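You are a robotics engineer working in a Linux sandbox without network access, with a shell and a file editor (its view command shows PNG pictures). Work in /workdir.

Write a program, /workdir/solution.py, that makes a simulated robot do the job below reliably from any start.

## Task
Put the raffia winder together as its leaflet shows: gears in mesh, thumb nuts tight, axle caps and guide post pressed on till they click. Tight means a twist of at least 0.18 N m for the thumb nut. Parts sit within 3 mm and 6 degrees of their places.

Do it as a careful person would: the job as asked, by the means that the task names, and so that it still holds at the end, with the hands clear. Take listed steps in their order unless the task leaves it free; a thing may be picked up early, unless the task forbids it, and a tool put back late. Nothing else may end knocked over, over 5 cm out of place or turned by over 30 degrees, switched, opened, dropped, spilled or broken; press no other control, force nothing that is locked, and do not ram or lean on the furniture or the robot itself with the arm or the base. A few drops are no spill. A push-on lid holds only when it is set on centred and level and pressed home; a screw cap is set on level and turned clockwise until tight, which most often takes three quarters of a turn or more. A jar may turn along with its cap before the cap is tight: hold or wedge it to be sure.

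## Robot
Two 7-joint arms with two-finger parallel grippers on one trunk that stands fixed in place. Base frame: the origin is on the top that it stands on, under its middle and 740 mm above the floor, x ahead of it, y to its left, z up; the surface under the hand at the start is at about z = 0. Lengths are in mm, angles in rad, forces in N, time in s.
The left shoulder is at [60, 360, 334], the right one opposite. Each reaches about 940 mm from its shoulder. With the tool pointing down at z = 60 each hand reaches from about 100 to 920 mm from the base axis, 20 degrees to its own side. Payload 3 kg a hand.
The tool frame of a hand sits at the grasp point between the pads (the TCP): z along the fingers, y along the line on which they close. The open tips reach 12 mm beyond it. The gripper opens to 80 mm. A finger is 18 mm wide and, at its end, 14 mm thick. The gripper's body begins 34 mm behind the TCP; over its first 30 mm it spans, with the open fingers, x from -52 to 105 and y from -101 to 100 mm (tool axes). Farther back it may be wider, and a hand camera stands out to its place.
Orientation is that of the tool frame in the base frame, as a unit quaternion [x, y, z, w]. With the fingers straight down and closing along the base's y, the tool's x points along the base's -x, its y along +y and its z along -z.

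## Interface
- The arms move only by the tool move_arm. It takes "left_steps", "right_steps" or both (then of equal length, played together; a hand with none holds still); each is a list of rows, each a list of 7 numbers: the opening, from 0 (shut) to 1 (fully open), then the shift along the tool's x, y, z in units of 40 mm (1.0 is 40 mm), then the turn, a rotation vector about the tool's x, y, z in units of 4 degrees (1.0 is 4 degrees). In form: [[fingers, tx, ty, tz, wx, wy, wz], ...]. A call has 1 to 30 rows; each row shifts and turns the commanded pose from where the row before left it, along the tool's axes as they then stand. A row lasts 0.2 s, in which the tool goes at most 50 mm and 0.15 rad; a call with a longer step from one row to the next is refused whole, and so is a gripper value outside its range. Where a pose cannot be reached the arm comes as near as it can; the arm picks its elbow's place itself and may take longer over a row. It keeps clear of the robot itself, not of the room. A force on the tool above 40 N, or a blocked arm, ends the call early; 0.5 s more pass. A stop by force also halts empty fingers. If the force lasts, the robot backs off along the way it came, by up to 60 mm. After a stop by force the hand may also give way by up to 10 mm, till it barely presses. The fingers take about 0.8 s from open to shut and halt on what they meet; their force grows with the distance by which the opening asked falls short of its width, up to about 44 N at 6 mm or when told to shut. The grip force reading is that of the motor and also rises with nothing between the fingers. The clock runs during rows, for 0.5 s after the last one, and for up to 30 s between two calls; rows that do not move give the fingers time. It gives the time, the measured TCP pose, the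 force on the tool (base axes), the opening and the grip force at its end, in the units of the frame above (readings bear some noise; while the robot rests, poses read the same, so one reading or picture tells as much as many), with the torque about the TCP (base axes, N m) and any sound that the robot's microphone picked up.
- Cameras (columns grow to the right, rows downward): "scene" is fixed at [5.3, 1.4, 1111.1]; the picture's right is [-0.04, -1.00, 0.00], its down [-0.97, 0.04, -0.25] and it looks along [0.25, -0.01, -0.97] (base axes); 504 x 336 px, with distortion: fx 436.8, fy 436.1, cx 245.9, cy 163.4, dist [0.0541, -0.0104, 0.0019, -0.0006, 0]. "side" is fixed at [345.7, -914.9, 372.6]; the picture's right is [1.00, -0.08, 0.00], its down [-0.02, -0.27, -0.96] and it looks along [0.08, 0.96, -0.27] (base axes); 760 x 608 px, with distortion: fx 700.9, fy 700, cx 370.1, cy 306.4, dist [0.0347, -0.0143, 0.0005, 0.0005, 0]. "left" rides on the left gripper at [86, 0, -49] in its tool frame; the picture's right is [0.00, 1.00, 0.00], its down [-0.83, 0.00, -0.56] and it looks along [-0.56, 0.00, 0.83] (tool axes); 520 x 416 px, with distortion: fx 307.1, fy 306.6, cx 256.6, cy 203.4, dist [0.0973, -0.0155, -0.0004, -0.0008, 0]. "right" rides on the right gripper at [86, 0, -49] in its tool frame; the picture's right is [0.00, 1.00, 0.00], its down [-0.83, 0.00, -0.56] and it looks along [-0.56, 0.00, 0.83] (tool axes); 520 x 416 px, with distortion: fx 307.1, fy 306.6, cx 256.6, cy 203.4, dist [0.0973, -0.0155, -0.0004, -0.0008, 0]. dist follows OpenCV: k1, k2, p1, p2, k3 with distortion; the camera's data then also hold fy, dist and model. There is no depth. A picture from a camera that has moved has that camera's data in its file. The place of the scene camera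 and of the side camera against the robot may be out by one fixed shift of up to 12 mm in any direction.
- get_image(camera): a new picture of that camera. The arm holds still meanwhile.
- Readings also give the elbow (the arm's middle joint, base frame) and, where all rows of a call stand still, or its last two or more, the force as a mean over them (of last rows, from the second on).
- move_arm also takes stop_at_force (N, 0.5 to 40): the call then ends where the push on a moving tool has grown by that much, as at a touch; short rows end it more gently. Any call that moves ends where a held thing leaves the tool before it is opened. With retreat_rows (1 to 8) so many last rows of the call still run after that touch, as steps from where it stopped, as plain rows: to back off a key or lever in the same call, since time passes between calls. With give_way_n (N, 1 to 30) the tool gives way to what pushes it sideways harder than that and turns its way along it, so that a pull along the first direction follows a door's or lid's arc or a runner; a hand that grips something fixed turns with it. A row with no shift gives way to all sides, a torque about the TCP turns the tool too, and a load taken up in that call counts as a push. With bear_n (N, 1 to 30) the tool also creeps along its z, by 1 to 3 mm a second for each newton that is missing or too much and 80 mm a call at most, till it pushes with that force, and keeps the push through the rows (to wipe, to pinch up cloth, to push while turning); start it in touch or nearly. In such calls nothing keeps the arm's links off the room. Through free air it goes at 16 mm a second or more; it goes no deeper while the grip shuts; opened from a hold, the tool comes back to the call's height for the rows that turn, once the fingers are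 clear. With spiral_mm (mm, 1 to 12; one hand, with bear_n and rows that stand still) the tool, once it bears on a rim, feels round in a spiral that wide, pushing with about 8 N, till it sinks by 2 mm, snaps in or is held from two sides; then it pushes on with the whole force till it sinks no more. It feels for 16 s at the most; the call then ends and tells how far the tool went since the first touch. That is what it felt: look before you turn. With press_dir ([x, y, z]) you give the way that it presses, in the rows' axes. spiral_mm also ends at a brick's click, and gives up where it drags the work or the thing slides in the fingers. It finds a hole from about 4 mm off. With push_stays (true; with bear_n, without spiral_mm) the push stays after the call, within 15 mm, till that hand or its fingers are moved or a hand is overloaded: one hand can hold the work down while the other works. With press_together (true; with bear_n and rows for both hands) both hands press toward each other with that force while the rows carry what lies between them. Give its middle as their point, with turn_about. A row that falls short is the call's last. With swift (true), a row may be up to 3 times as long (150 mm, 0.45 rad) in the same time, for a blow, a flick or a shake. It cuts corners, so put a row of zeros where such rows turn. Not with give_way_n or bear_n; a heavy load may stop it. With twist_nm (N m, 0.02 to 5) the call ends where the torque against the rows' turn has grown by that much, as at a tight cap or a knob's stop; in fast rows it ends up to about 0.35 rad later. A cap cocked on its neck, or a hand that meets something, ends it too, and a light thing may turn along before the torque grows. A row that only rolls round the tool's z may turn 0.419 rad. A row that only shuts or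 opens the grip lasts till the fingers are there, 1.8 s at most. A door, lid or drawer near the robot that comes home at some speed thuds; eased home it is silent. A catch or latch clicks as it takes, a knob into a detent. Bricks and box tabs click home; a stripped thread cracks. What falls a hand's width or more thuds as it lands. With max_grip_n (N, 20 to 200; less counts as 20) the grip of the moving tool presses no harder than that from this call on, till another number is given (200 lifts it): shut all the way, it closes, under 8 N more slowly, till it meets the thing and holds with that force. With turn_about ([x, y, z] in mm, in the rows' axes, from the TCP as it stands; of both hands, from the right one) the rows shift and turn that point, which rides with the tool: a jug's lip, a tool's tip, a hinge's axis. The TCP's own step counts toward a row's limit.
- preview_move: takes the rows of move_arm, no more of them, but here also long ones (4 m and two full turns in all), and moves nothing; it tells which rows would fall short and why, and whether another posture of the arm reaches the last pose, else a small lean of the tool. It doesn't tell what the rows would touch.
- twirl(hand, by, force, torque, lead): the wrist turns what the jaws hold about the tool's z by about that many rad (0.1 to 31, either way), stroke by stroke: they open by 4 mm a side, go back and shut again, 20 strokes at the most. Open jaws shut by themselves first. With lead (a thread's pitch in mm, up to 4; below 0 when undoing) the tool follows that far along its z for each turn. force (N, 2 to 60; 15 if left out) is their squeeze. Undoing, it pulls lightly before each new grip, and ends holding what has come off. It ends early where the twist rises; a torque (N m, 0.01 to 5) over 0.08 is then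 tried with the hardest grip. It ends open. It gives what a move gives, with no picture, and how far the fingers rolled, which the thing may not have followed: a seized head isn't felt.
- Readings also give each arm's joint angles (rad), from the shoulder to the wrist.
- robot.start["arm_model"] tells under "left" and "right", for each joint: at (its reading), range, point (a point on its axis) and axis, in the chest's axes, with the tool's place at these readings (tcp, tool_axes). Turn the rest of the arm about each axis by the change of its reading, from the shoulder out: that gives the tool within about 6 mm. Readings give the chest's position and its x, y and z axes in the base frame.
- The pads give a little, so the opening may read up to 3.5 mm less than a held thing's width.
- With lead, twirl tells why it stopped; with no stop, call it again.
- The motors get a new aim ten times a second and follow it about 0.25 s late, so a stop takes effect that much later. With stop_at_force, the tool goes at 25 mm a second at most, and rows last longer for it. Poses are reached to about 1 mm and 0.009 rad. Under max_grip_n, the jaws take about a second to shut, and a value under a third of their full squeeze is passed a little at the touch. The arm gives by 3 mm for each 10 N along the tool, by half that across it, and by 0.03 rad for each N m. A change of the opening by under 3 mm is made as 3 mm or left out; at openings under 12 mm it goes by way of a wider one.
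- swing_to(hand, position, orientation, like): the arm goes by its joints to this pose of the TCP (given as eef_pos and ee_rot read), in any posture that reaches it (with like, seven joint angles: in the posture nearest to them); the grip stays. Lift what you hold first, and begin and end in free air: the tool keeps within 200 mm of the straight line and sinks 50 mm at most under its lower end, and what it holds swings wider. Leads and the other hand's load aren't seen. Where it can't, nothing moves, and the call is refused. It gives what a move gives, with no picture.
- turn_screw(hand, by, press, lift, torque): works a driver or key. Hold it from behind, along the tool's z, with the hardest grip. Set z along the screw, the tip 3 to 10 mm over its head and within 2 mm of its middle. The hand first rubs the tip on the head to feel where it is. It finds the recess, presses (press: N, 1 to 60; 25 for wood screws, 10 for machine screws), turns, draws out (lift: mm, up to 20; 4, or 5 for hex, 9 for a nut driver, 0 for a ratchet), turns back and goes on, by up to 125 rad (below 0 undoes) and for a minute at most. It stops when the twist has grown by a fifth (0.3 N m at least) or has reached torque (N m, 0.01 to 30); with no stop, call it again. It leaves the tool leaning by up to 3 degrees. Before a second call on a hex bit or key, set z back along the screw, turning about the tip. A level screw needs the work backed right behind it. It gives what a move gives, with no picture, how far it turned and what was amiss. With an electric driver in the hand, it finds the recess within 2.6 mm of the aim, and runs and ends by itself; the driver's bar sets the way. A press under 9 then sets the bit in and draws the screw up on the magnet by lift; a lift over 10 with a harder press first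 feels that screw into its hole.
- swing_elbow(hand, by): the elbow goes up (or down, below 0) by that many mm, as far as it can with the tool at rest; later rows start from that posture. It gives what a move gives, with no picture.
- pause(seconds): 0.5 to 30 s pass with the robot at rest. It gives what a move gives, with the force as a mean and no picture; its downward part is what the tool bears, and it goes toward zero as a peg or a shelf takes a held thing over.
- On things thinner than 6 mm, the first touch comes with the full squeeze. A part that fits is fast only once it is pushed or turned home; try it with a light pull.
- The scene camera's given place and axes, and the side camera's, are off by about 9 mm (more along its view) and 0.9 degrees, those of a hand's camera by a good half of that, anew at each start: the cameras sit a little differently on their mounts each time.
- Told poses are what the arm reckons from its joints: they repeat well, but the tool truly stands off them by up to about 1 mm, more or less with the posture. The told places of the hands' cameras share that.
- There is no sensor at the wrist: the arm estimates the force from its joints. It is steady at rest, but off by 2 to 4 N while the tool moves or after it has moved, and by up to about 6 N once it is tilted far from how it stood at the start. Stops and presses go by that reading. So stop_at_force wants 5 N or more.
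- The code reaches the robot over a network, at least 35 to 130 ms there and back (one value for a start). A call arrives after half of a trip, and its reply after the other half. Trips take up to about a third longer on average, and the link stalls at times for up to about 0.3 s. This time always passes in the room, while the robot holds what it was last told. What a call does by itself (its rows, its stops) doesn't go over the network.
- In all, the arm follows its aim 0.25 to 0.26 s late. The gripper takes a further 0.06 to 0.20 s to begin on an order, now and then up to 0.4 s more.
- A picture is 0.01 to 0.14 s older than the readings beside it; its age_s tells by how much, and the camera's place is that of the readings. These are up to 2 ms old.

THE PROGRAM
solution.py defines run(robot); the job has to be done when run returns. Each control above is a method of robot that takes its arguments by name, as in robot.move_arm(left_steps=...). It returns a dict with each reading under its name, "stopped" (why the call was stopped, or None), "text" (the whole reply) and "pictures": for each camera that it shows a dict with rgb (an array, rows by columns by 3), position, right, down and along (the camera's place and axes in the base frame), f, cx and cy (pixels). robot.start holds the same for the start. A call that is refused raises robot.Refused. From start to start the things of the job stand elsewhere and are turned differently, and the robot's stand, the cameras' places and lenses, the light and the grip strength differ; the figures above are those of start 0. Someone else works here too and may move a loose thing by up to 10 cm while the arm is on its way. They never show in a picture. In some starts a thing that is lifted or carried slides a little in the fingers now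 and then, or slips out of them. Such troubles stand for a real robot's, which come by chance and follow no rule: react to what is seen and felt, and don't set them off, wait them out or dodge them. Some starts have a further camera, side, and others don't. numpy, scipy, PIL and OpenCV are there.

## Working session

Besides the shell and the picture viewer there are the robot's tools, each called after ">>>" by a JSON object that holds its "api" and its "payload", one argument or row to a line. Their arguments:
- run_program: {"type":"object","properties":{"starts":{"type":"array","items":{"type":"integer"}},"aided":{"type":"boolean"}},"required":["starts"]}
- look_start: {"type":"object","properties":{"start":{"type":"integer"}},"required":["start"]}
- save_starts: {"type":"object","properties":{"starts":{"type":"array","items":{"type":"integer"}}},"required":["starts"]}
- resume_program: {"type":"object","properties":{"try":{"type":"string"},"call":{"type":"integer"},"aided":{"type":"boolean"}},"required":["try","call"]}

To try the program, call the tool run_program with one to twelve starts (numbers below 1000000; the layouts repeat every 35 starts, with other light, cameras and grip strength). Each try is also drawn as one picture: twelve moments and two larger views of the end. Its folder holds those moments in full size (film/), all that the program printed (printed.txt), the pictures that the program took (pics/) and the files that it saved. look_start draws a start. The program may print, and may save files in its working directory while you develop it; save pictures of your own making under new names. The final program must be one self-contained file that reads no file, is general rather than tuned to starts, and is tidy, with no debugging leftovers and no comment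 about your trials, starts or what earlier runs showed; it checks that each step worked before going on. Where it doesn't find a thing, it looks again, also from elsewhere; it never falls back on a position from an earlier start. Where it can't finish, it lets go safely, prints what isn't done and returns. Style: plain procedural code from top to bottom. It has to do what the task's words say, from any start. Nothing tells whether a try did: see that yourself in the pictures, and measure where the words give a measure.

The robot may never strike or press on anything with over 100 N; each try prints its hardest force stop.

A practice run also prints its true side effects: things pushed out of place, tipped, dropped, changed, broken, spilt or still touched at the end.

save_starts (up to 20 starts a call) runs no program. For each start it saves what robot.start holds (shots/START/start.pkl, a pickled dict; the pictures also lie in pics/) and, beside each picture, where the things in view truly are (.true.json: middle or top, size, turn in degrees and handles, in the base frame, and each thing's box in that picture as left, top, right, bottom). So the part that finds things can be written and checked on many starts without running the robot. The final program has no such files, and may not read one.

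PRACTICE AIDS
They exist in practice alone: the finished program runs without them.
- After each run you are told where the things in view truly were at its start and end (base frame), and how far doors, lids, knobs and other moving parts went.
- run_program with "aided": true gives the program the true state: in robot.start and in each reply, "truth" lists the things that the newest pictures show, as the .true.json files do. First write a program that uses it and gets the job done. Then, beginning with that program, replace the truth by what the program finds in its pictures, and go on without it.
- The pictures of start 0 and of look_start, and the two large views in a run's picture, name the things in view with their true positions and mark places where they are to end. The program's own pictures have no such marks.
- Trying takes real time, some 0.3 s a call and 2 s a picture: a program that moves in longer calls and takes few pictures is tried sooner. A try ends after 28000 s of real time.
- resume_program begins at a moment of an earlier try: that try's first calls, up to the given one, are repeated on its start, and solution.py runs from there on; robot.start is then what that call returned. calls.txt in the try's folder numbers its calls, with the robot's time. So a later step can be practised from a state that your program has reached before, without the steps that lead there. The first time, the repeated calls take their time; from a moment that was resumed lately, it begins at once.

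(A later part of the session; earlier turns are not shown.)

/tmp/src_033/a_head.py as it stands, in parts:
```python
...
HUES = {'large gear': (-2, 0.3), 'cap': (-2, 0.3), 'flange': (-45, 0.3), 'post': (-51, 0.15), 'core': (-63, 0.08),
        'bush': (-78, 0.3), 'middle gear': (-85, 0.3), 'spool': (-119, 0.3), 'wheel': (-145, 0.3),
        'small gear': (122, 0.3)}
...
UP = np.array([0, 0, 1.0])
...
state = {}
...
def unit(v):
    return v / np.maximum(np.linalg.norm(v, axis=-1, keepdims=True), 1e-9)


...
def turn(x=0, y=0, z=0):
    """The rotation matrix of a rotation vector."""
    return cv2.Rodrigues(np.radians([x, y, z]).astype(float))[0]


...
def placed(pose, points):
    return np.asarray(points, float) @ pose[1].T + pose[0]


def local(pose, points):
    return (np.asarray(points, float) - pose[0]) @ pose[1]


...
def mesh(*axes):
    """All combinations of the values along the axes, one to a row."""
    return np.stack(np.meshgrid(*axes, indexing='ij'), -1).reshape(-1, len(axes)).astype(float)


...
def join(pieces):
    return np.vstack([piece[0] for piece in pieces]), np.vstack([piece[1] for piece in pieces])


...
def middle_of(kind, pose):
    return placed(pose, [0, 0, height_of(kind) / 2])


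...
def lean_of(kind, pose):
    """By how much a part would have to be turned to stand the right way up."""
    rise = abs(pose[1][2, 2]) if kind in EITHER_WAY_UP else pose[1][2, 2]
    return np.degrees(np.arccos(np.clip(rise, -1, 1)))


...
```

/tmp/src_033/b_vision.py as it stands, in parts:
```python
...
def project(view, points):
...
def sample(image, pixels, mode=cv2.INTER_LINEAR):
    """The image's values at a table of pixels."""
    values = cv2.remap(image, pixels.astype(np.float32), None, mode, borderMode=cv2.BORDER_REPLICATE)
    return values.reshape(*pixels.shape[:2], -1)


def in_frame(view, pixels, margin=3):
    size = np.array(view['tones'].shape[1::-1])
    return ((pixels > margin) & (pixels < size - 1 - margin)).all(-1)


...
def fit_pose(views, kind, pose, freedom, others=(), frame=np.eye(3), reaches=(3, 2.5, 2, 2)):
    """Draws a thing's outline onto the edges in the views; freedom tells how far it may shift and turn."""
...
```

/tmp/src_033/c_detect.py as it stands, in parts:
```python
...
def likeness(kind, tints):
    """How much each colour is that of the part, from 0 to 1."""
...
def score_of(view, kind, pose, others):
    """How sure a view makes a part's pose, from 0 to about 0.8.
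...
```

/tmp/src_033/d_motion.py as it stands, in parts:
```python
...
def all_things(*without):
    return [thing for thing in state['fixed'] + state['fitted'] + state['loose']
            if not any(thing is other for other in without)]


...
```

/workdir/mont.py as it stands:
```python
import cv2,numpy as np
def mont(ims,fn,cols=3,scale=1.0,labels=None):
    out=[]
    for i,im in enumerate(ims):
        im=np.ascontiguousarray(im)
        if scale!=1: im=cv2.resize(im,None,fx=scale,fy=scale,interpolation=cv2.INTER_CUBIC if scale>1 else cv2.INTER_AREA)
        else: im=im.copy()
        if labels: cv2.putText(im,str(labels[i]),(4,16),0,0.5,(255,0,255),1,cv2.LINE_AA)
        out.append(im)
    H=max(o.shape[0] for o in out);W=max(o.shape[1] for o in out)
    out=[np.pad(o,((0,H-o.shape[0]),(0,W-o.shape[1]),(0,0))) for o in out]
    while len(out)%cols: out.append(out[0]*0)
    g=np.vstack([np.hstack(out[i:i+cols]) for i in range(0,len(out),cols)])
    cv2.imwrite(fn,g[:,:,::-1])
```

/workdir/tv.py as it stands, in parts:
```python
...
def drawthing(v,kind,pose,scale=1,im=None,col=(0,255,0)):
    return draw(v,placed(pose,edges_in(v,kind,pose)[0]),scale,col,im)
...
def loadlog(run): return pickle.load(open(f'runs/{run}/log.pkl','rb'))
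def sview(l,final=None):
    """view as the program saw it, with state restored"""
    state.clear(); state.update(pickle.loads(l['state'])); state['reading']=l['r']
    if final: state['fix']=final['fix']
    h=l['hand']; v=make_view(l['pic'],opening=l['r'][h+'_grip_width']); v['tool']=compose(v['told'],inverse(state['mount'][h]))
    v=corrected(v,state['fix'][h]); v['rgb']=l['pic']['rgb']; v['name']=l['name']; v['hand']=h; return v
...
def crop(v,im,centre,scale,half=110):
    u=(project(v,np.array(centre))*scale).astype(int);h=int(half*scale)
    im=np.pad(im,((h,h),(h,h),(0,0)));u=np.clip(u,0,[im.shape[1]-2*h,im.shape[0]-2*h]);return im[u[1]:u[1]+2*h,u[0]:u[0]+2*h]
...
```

```bash
cd /workdir; export OMP_NUM_THREADS=1 OPENBLAS_NUM_THREADS=1 PYTHONPATH=.:$PYTHONPATH; cat > t.py <<'E'
from tv import *
rows=[]
for s,n0 in ((1,285),(2,265),(4,249),(5,242)):
    L=[l for l in loadlog(f'034_start{s}') if int(l['name'].split()[0])>n0][:3]
    rows.append(np.hstack([l['pic']['rgb'] for l in L]))
im=np.vstack(rows)
cv2.imwrite('v/a.png',im[...,::-1])
rows=[]
for s,n0 in ((6,288),(7,303),(8,397)):
    L=[l for l in loadlog(f'034_start{s}') if int(l['name'].split()[0])>n0][:3]
    rows.append(np.hstack([l['pic']['rgb'] for l in L]))
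im=np.vstack(rows)
cv2.imwrite('v/b.png',im[...,::-1])
E
python t.py
```

```text
(no output)
```

View /workdir/v/a.png

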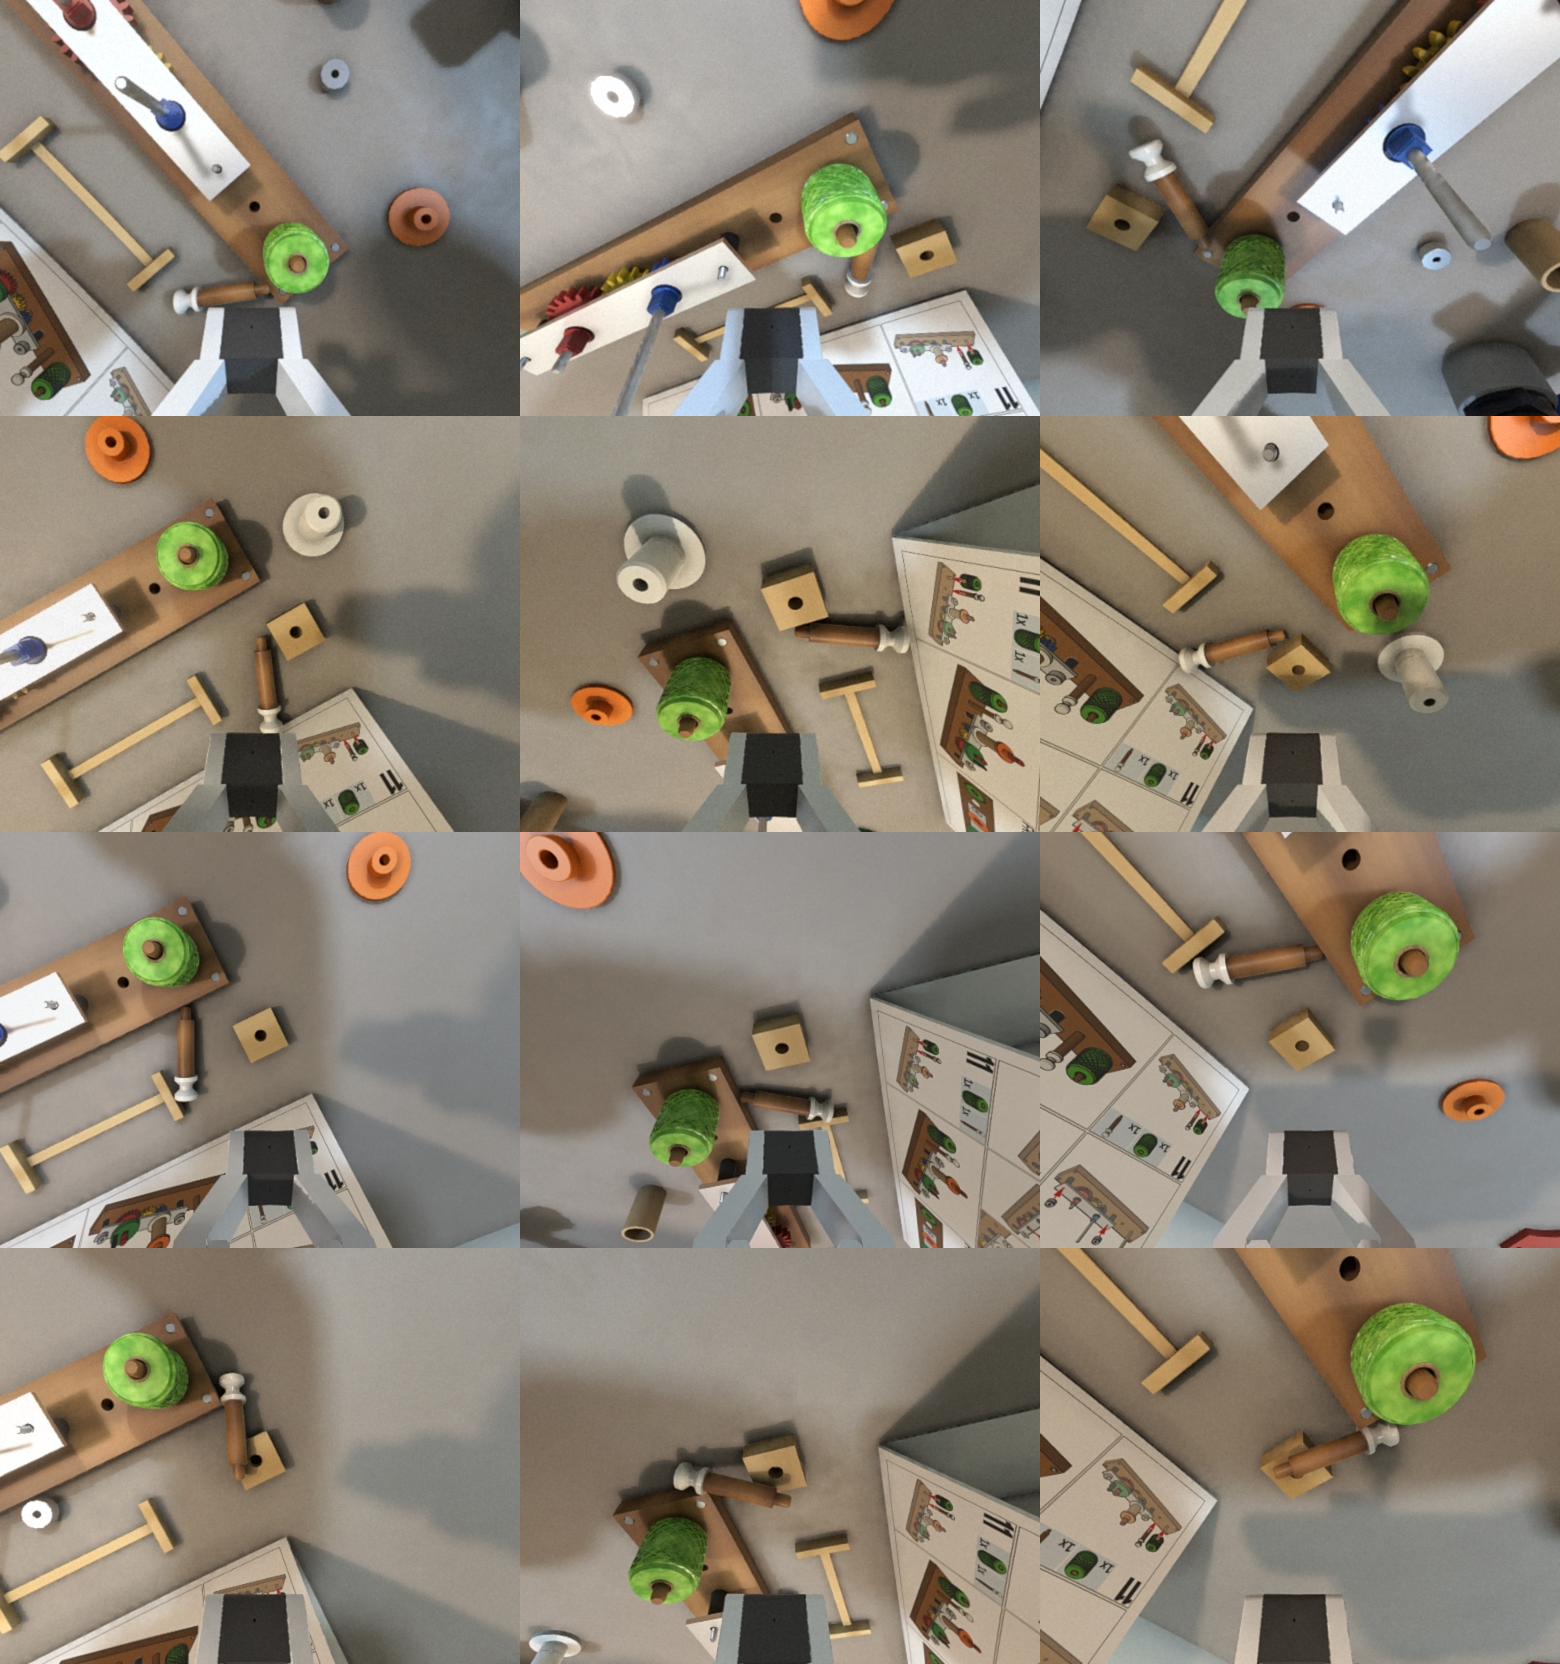

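View /workdir/v/b.png

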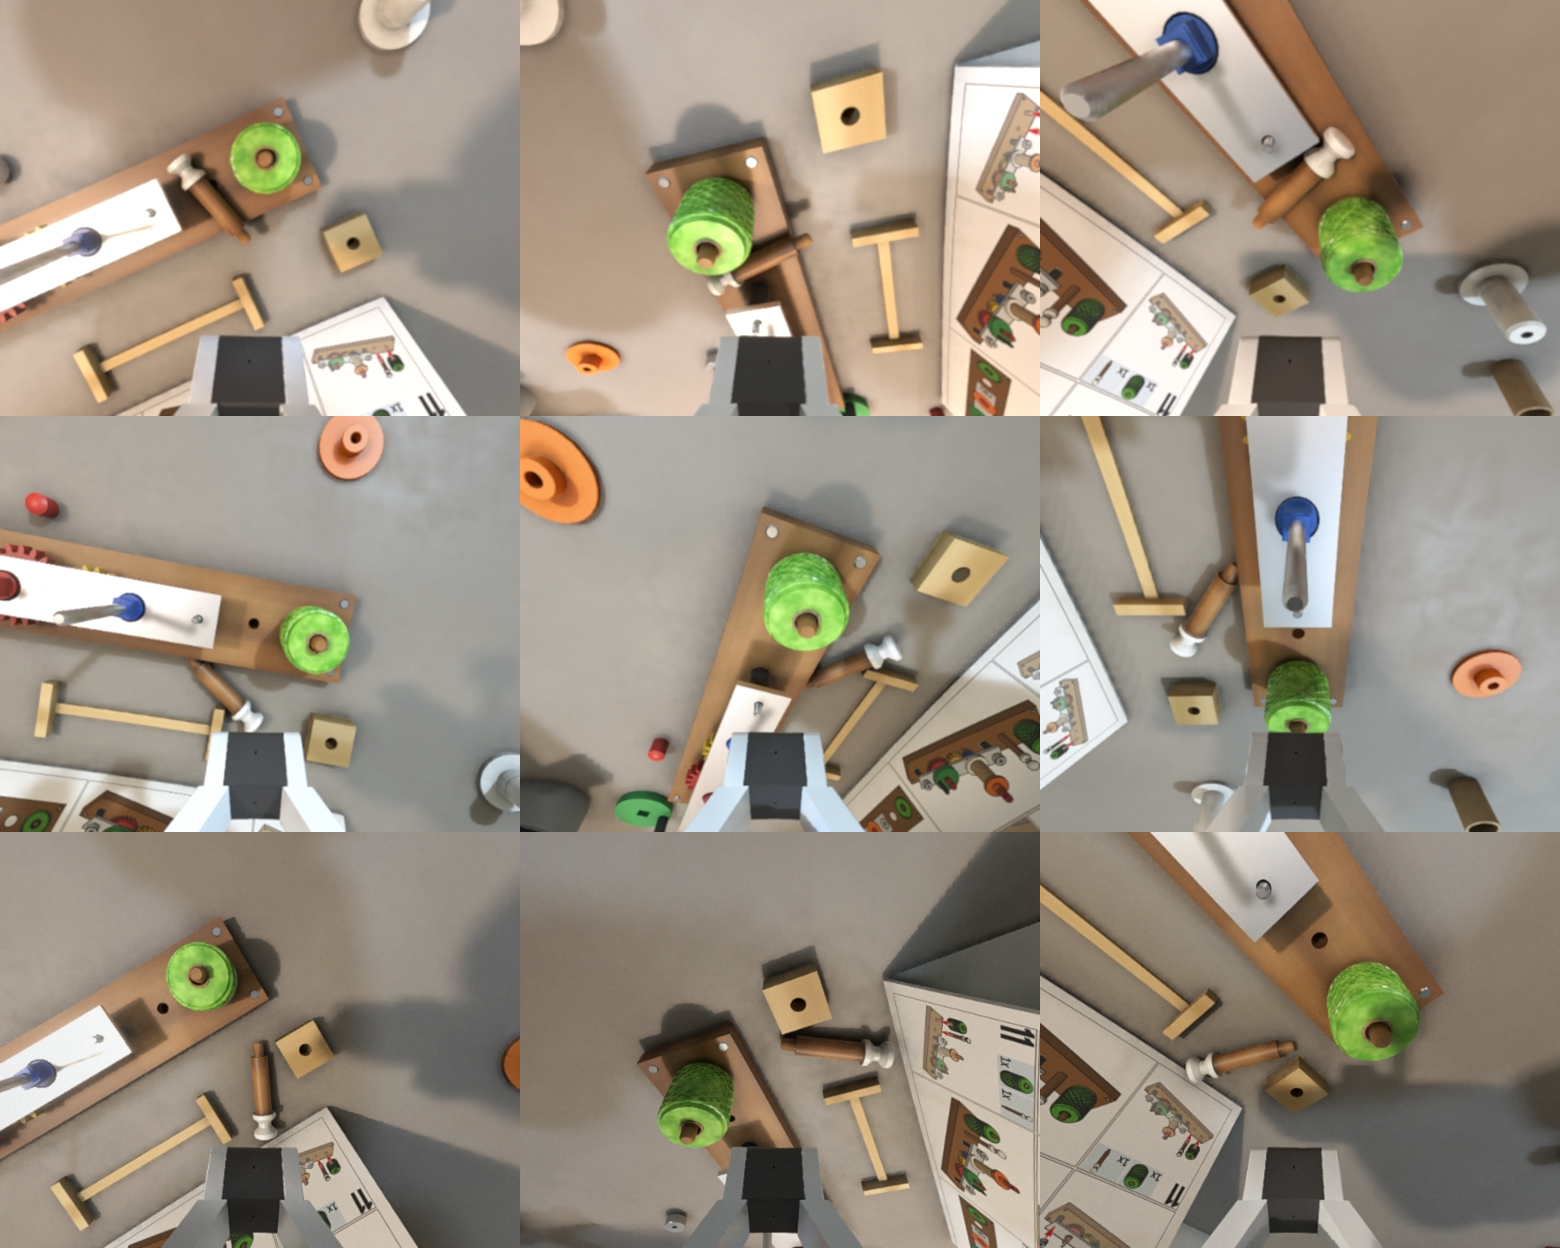

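```bash
cd /workdir; export OMP_NUM_THREADS=1 OPENBLAS_NUM_THREADS=1 PYTHONPATH=.:$PYTHONPATH; cat > pd.py <<'E'
from tv import *
# head and tip pixels by eye, first and third view
MARK={1:(285,[(175,301),(268,289)],[(102,146),(168,250)]),
2:(265,[(270,313),(263,220)],[(141,246),(244,218)]),
4:(249,[(186,268),(187,175)],[(156,141),(280,122)]),
5:(242,[(232,126),(238,233)],[(357,183),(237,223)]),
6:(288,[(176,160),(247,241)],[(304,136),(217,225)]),
7:(303,[(257,308),(192,246)],[(140,238),(194,150)]),
8:(397,[(266,305),(260,209)],[(150,240),(256,214)])}
from scipy.optimize import least_squares
def case(s):
    n0,a,b=MARK[s]
    L=[l for l in loadlog(f'034_start{s}') if int(l['name'].split()[0])>n0]
    views=[sview(l) for l in L[:3]]
    def f(p): return np.concatenate([(project(views[0],p.reshape(2,3))-a).ravel(),(project(views[2],p.reshape(2,3))-b).ravel()])
    p=least_squares(f,np.tile(state['last seen']['post']+[0,0,10],2)).x.reshape(2,3)
    z=unit(p[0]-p[1]);x=unit(np.cross(z,UP));R=np.array([x,np.cross(z,x),z]).T
    pose=(p.mean(0)-z*46.7,R)
    pose,m=fit_pose(views,'post',pose,np.array([3,3,3,3,3,3]),all_things(),reaches=(4,4,3,3,2,2))
    return views,pose,L
if __name__=='__main__':
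    rows=[]
    for s in MARK:
        views,pose,L=case(s)
        print(s,local(state['kit']['right'],middle_of('post',pose)),round(lean_of('post',pose)),[round(score_of(v,'post',pose,all_things()),2) for v in views])
        for v in views[:3]:
            t=sample(v['tints'],project(v,placed(pose,mesh([0],[0],[10,30,45,60,75,83,91])))[None])[0]
            print('   hue',np.degrees(np.arctan2(t[:,1],t[:,0])).round(),'sat',np.hypot(t[:,0],t[:,1]),'L',t[:,2])
        rows.append(np.vstack([crop(v,drawthing(v,'post',pose,2),middle_of('post',pose),2,55) for v in views]))
    cv2.imwrite('v/a.png',np.hstack(rows)[...,::-1])
E
python pd.py
```

```text
1 [ 76.06 140.24  22.5 ] 97 [np.float64(0.26), np.float64(0.15), np.float64(0.38)]
   hue [-47. -52. -48. -44. 126. 122. 135.] sat [0.37 0.39 0.4  0.4  0.04 0.05 0.06] L [-0.33 -0.08 -0.18 -0.31  0.51  0.44  0.51]
   hue [-118. -114.  -56.  -50.   49.  -44.  -63.] sat [0.75 0.81 0.5  0.49 0.02 0.02 0.03] L [ 0.1  -0.06 -0.26 -0.39 -0.07  0.27  0.22]
   hue [-37. -54. -45. -40. -63. 121. 138.] sat [0.2  0.36 0.36 0.34 0.01 0.03 0.03] L [-0.57 -0.38 -0.2  -0.2   0.39  0.51  0.51]
2 [128.61 141.74   9.54] 82 [np.float64(0.4), np.float64(0.27), np.float64(0.37)]
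   hue [ -46.  -52.  -53.  -53.  -72.  -97. -106.] sat [0.44 0.48 0.47 0.46 0.03 0.03 0.02] L [-0.53 -0.4  -0.26 -0.26  0.27  0.36  0.24]
   hue [ -53.  -52.  -55.  -53.  -77.  -96. -120.] sat [0.65 0.46 0.48 0.48 0.04 0.02 0.01] L [-1.72 -0.98 -0.73 -0.69 -0.09  0.09 -0.02]
   hue [ -49.  -46.  -49.  -50.   15. -164.  171.] sat [0.41 0.34 0.35 0.38 0.01 0.01 0.01] L [-0.21 -0.05  0.03 -0.03  0.27  0.44  0.36]
4 [ 85.7  116.2   10.06] 86 [np.float64(0.18), np.float64(0.14), np.float64(0.19)]
   hue [-46. -53. -49. -46. -92. 148. 170.] sat [0.42 0.47 0.44 0.43 0.02 0.02 0.02] L [-0.76 -0.32 -0.42 -0.5   0.36  0.3   0.44]
   hue [ -47.  -53.  -50.  -48. -112. -101. -125.] sat [0.39 0.46 0.44 0.41 0.02 0.02 0.02] L [-1.15 -0.74 -0.8  -0.87  0.06 -0.09  0.09]
   hue [-33. -47. -43. -39. 125. 122. 159.] sat [0.3  0.38 0.34 0.31 0.02 0.01 0.01] L [-0.52 -0.14 -0.19 -0.26  0.48  0.36  0.46]
5 [ 65.39 188.08  22.78] 104 [np.float64(0.24), np.float64(0.25), np.float64(0.15)]
   hue [ -44.  -46.  -40.  -39. -133.  -85.  -69.] sat [0.41 0.42 0.38 0.37 0.01 0.01 0.02] L [-0.47 -0.31 -0.4  -0.54  0.34  0.21  0.31]
   hue [ -52.  -52.  -50.  -49.  162.  175. -175.] sat [0.47 0.45 0.45 0.4  0.03 0.03 0.02] L [-0.9  -0.64 -0.71 -0.82  0.1  -0.17  0.06]
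   hue [ -40.  -48.  -42.  -38. -148.  169. -121.] sat [0.33 0.4  0.39 0.35 0.03 0.02 0.02] L [-0.26 -0.19 -0.36 -0.5   0.12  0.07  0.22]
6 [13.74 94.35 27.22] 89 [np.float64(0.25), np.float64(0.22), np.float64(0.25)]
   hue [ -50.  -51.  -51.  -50.  -75.  -86. -122.] sat [0.51 0.47 0.46 0.43 0.03 0.03 0.02] L [-0.56 -0.34 -0.31 -0.32  0.28  0.19  0.38]
   hue [ -51.  -39.  -49.  -48.  -70.  160. -140.] sat [0.35 0.26 0.36 0.37 0.16 0.03 0.1 ] L [-0.41 -0.54 -0.6  -0.66 -0.76  0.01 -0.32]
   hue [ -51.  -56.  -52.  -50.  -72. -140.  -42.] sat [0.51 0.5  0.49 0.47 0.01 0.02 0.11] L [-0.29 -0.1  -0.2  -0.3   0.35  0.44  0.08]
7 [72.35 81.77 10.46] 78 [np.float64(0.24), np.float64(0.23), np.float64(0.15)]
   hue [-37. -49. -50. -48. 136. 124. 123.] sat [0.25 0.3  0.31 0.32 0.06 0.03 0.04] L [-0.45 -0.07 -0.1  -0.15  0.35  0.38  0.33]
   hue [-49. -47. -44. -46. 154. 126. 127.] sat [0.53 0.29 0.32 0.41 0.06 0.06 0.08] L [-1.45 -0.35 -0.49 -0.59  0.19  0.38  0.39]
   hue [-51. -56. -56. -55. 121. 129. 121.] sat [0.5  0.49 0.48 0.47 0.05 0.03 0.04] L [-0.43 -0.21 -0.2  -0.25  0.44  0.38  0.41]
8 [112.2  135.49   8.73] 83 [np.float64(0.35), np.float64(0.3), np.float64(0.4)]
   hue [ -51.  -50.  -53.  -51.  -64. -140. -152.] sat [0.47 0.46 0.45 0.42 0.03 0.01 0.01] L [-0.47 -0.34 -0.19 -0.18  0.25  0.4   0.3 ]
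   hue [ -49.  -52.  -52.  -52.  -43. -105.  160.] sat [0.42 0.49 0.48 0.47 0.07 0.01 0.03] L [-1.31 -0.96 -0.76 -0.7  -0.22  0.12 -0.01]
   hue [ -50.  -47.  -50.  -49.  -26. -178. -174.] sat [0.41 0.3  0.33 0.34 0.03 0.01 0.01] L [-0.14  0.02  0.09  0.05  0.17  0.49  0.36]
```

View /workdir/v/a.png

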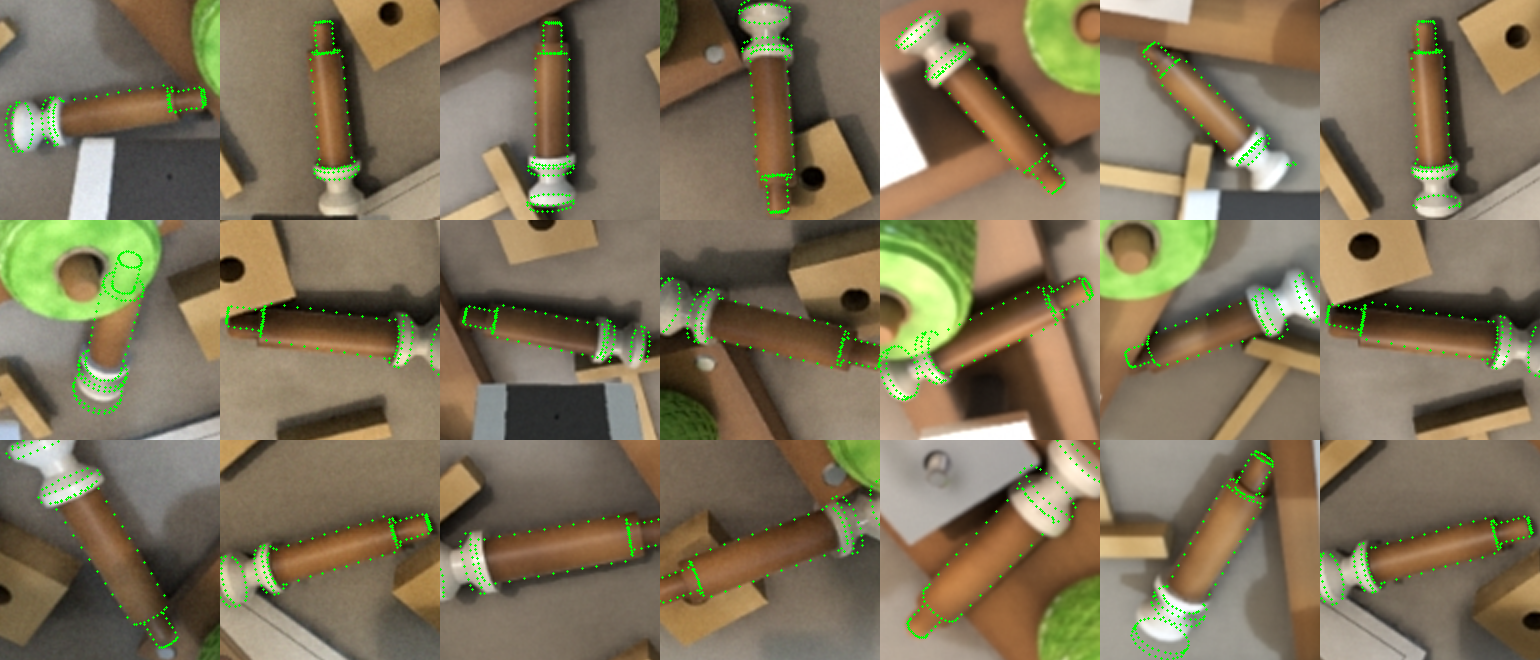

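```bash
cd /workdir; export OMP_NUM_THREADS=1 OPENBLAS_NUM_THREADS=1 PYTHONPATH=.:$PYTHONPATH; cat > pd2.py <<'E'
from pd import *
# (along the post from its middle, aside, weight of wood, weight of pale)
def both(rows): return [(a,s*o,w,p) for a,o,w,p in rows for s in (1,-1)]
SH=[(a,o,1/24,0) for a in (22,34,46,58,68) for o in (2,6)]+[(a,2,1/24,0) for a in (5,13)]
FL=[(a,10,-1/14,0) for a in (22,34,46,58,68)]+[(a,7,-1/14,0) for a in (5,13)]
HD=[(a,o,0,1/12) for a,o in ((75,2),(75,8),(83,3),(88,3),(91,2),(91,8))]
AR=[(a,o,0,-1/12) for a,o in ((69,5),(75,14),(83,11),(91,14),(99,3),(99,8))]
PAT=np.array(both(SH+FL+HD+AR))
def colours(view):
    t=view['tints'];light=t[...,2]-cv2.GaussianBlur(t[...,2],(0,0),15)
    pale=np.clip(2-np.hypot(t[...,0],t[...,1])/0.1,0,1)*np.clip(0.5+light/0.5,0,1)
    return np.dstack([likeness('post',t),pale]).astype(np.float32)
def post_match(views,maps,mid,axes,pat=PAT):
    out=[]
    for v,m in zip(views,maps):
        across=unit(np.cross(axes,mid-v['camera'][0]))
        pts=mid[:,None]+(pat[:,0,None]-46.7)*axes[:,None]+pat[:,1,None]*across[:,None]
        px=project(v,pts)
        out.append((sample(m,px)*in_frame(v,px)[...,None]*pat[:,2:]).sum(1))
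    return np.array(out)
def total(m,mid,axes):
    low=np.minimum(mid[:,2]+45*axes[:,2]-11,mid[:,2]-44*axes[:,2]-4)
    m=m.mean(0)
    return (m[:,0]+0.6).clip(0)*m[:,1].clip(0)-np.maximum(-low-0.5,0)/20
def find_post(views,near):
    maps=[colours(v) for v in views];rng=np.random.default_rng(0)
    grid=near+mesh(range(-160,161,4),range(-160,161,4),range(10,80,5))
    def at(v,m,p): 
        return np.vstack([sample(m,project(v,q)[None])[0] for q in np.array_split(p,len(p)//30000+1)])
    s=0
    for v,m in zip(views,maps):
        b=np.dstack([cv2.GaussianBlur(m[...,0],(0,0),10),cv2.GaussianBlur(m[...,1],(0,0),3)-cv2.GaussianBlur(m[...,1],(0,0),12)])
        x=at(v,b,grid);s=s+np.minimum(x[:,0],0.1)*x[:,1]
    heads=grid[np.argsort(-s)[:600]]
    dirs=np.array([turn(z=y)@turn(y=90+p)@UP for y in range(0,360,8) for p in (-18,-3,12)])
    axes=np.tile(dirs,(len(heads),1));mid=np.repeat(heads,len(dirs),0)-38*axes
    for sig in (3,3,2,2,1.2,1.2,0.7,0.4,0):
        sc=np.concatenate([total(post_match(views,maps,mid[i:i+20000],axes[i:i+20000]),mid[i:i+20000],axes[i:i+20000]) for i in range(0,len(mid),20000)])
        keep=np.argsort(-sc)[:100].repeat(40)
        best=sc.max()
        mid=mid[keep]+sig*rng.normal(size=(len(keep),3));axes=unit(axes[keep]+sig/40*rng.normal(size=(len(keep),3)))
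    z=axes[0];x=unit(np.cross(z,UP))
    return (mid[0]-46.7*z,np.array([x,np.cross(z,x),z]).T),best,post_match(views,maps,mid[:1],axes[:1])[:,0]
if __name__=='__main__':
    rows=[]
    for s in MARK:
        views,true,L=case(s);t=time.time()
        pose,sc,m=find_post(views,state['last seen']['post'])
        print(s,local(state['kit']['right'],middle_of('post',pose)),round(lean_of('post',pose)),'err',middle_of('post',pose)-middle_of('post',true),round(sc,2),m.round(2).tolist(),round(time.time()-t,1))
        rows.append(np.vstack([crop(v,drawthing(v,'post',pose,2),middle_of('post',pose),2,55) for v in views]))
    cv2.imwrite('v/a.png',np.hstack(rows)[...,::-1])
E
python pd2.py
```

```text
1 [ 76.12 141.02  21.06] 93 err [ 0.06  0.78 -1.44] 0.91 [[0.79, 0.82], [0.51, 0.58], [0.56, 0.85]] 2.4
2 [127.33 139.92  11.89] 86 err [-1.29 -1.82  2.35] 0.75 [[0.31, 0.76], [0.5, 0.61], [0.62, 0.73]] 2.3
4 [ 84.05 117.25   8.82] 83 err [-1.65  1.06 -1.24] 1.06 [[0.43, 0.95], [0.44, 0.88], [0.9, 0.86]] 2.4
5 [ 66.49 187.02  23.38] 104 err [ 1.1  -1.06  0.6 ] 0.93 [[0.25, 0.96], [0.56, 0.97], [0.41, 0.84]] 2.3
6 [16.78 94.65 32.74] 83 err [3.05 0.3  5.52] 0.68 [[0.25, 0.97], [0.35, 0.36], [0.41, 0.86]] 2.4
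7 [71.26 79.27 11.83] 84 err [-2.54 -1.    1.37] 0.72 [[0.45, 0.82], [0.38, 0.8], [0.29, 0.61]] 2.3
8 [110.91 133.42  12.21] 85 err [-1.3  -2.08  3.48] 0.78 [[0.5, 0.57], [0.48, 0.63], [0.68, 0.82]] 2.4
```

View /workdir/v/a.png

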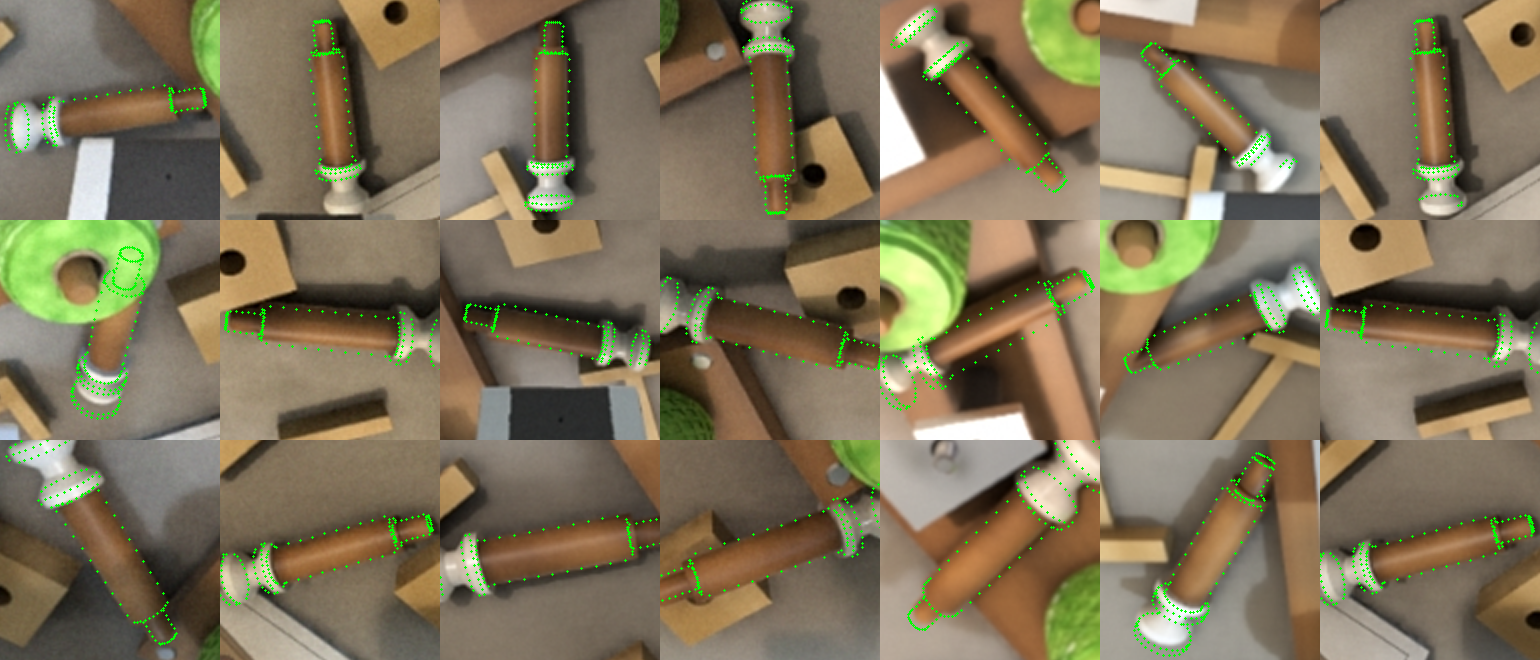

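```bash
cd /workdir; export OMP_NUM_THREADS=1 OPENBLAS_NUM_THREADS=1 PYTHONPATH=.:$PYTHONPATH; cat > t.py <<'E'
import pd2
from pd2 import *
C={s:(case(s),dict(state)) for s in MARK}
def run(tag):
    out=[]
    for s,((views,true,L),st) in C.items():
        state.update(st)
        pose,sc,m=find_post(views,state['last seen']['post'])
        p2,_=fit_pose(views,'post',pose,np.array([1,1,1,1,1,1]),all_things(),reaches=(3,2))
        out.append(f"{middle_of('post',pose)[2]:.1f}/{lean_of('post',pose):.0f}/{sc:.2f} ({middle_of('post',p2)[2]:.1f}/{lean_of('post',p2):.0f})")
    print(tag,' | '.join(out))
for least in (0.15,0.25,0.33,0.42):
    HUES['post']=(-50,least);run(least)
def total(m,mid,axes):
    ends=np.stack([mid[:,2]+45*axes[:,2]-11,mid[:,2]-29*axes[:,2]-7.9],1)
    m=m.mean(0)
    contact=np.exp(-((ends[...,None]-[0,17.5])/2.5)**2).sum((1,2))
    return (m[:,0]+0.6).clip(0)*m[:,1].clip(0)*(1+B*contact)
pd2.total=total
for B in (0.04,0.08):
  for least in (0.25,0.33):
    HUES['post']=(-50,least);run((B,least))
E
python t.py
```

```text
0.15 21.8/94/0.91 (21.7/95) | 11.9/86/0.75 (11.2/85) | 9.0/83/1.06 (9.1/83) | 23.5/103/0.93 (23.0/103) | 32.9/82/0.69 (32.7/82) | 11.5/83/0.72 (10.3/83) | 12.5/85/0.78 (11.4/84)
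0.25 21.4/92/1.00 (21.1/92) | 11.2/85/0.90 (10.7/85) | 10.1/86/1.28 (9.6/86) | 24.5/104/1.09 (23.5/104) | 32.8/82/0.73 (32.0/80) | 11.8/83/0.93 (10.5/84) | 11.0/84/0.89 (10.3/84)
0.33 21.7/93/1.03 (21.3/93) | 11.0/84/0.99 (10.3/84) | 9.7/85/1.34 (9.6/86) | 23.7/103/1.14 (23.3/104) | 33.0/82/0.74 (32.4/81) | 11.3/82/0.96 (10.5/83) | 10.8/85/0.96 (10.3/85)
0.42 19.8/90/0.99 (18.8/90) | 10.7/84/1.00 (10.2/83) | 9.9/86/1.28 (9.6/86) | 23.3/103/1.17 (23.1/103) | 32.4/81/0.70 (31.9/80) | 10.9/81/0.90 (10.2/83) | 10.6/84/0.93 (10.0/84)
(0.04, 0.25) 22.8/95/1.04 (22.0/95) | 10.0/87/0.94 (10.1/86) | 9.6/87/1.36 (9.4/86) | 21.3/102/1.13 (21.9/101) | 32.3/81/0.74 (31.8/80) | 11.6/83/0.97 (10.4/83) | 9.6/86/0.93 (9.7/86)
(0.04, 0.33) 23.1/94/1.07 (22.6/94) | 9.7/87/1.04 (9.9/86) | 9.3/87/1.43 (9.7/86) | 21.4/101/1.19 (22.2/102) | 32.2/81/0.75 (31.8/80) | 11.5/82/1.00 (10.5/83) | 10.0/86/1.00 (9.9/86)
(0.08, 0.25) 22.5/95/1.08 (21.9/95) | 9.8/87/1.01 (10.0/87) | 9.2/87/1.46 (9.4/87) | 21.1/102/1.19 (21.8/101) | 32.0/80/0.75 (31.7/80) | 11.6/83/1.00 (10.5/83) | 9.5/87/0.99 (9.8/86)
(0.08, 0.33) 23.0/94/1.11 (22.4/94) | 9.5/86/1.11 (9.7/86) | 9.3/87/1.53 (9.6/87) | 21.1/101/1.25 (22.0/101) | 31.6/79/0.76 (31.8/79) | 11.5/82/1.03 (10.5/83) | 9.8/86/1.06 (9.8/86)
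```

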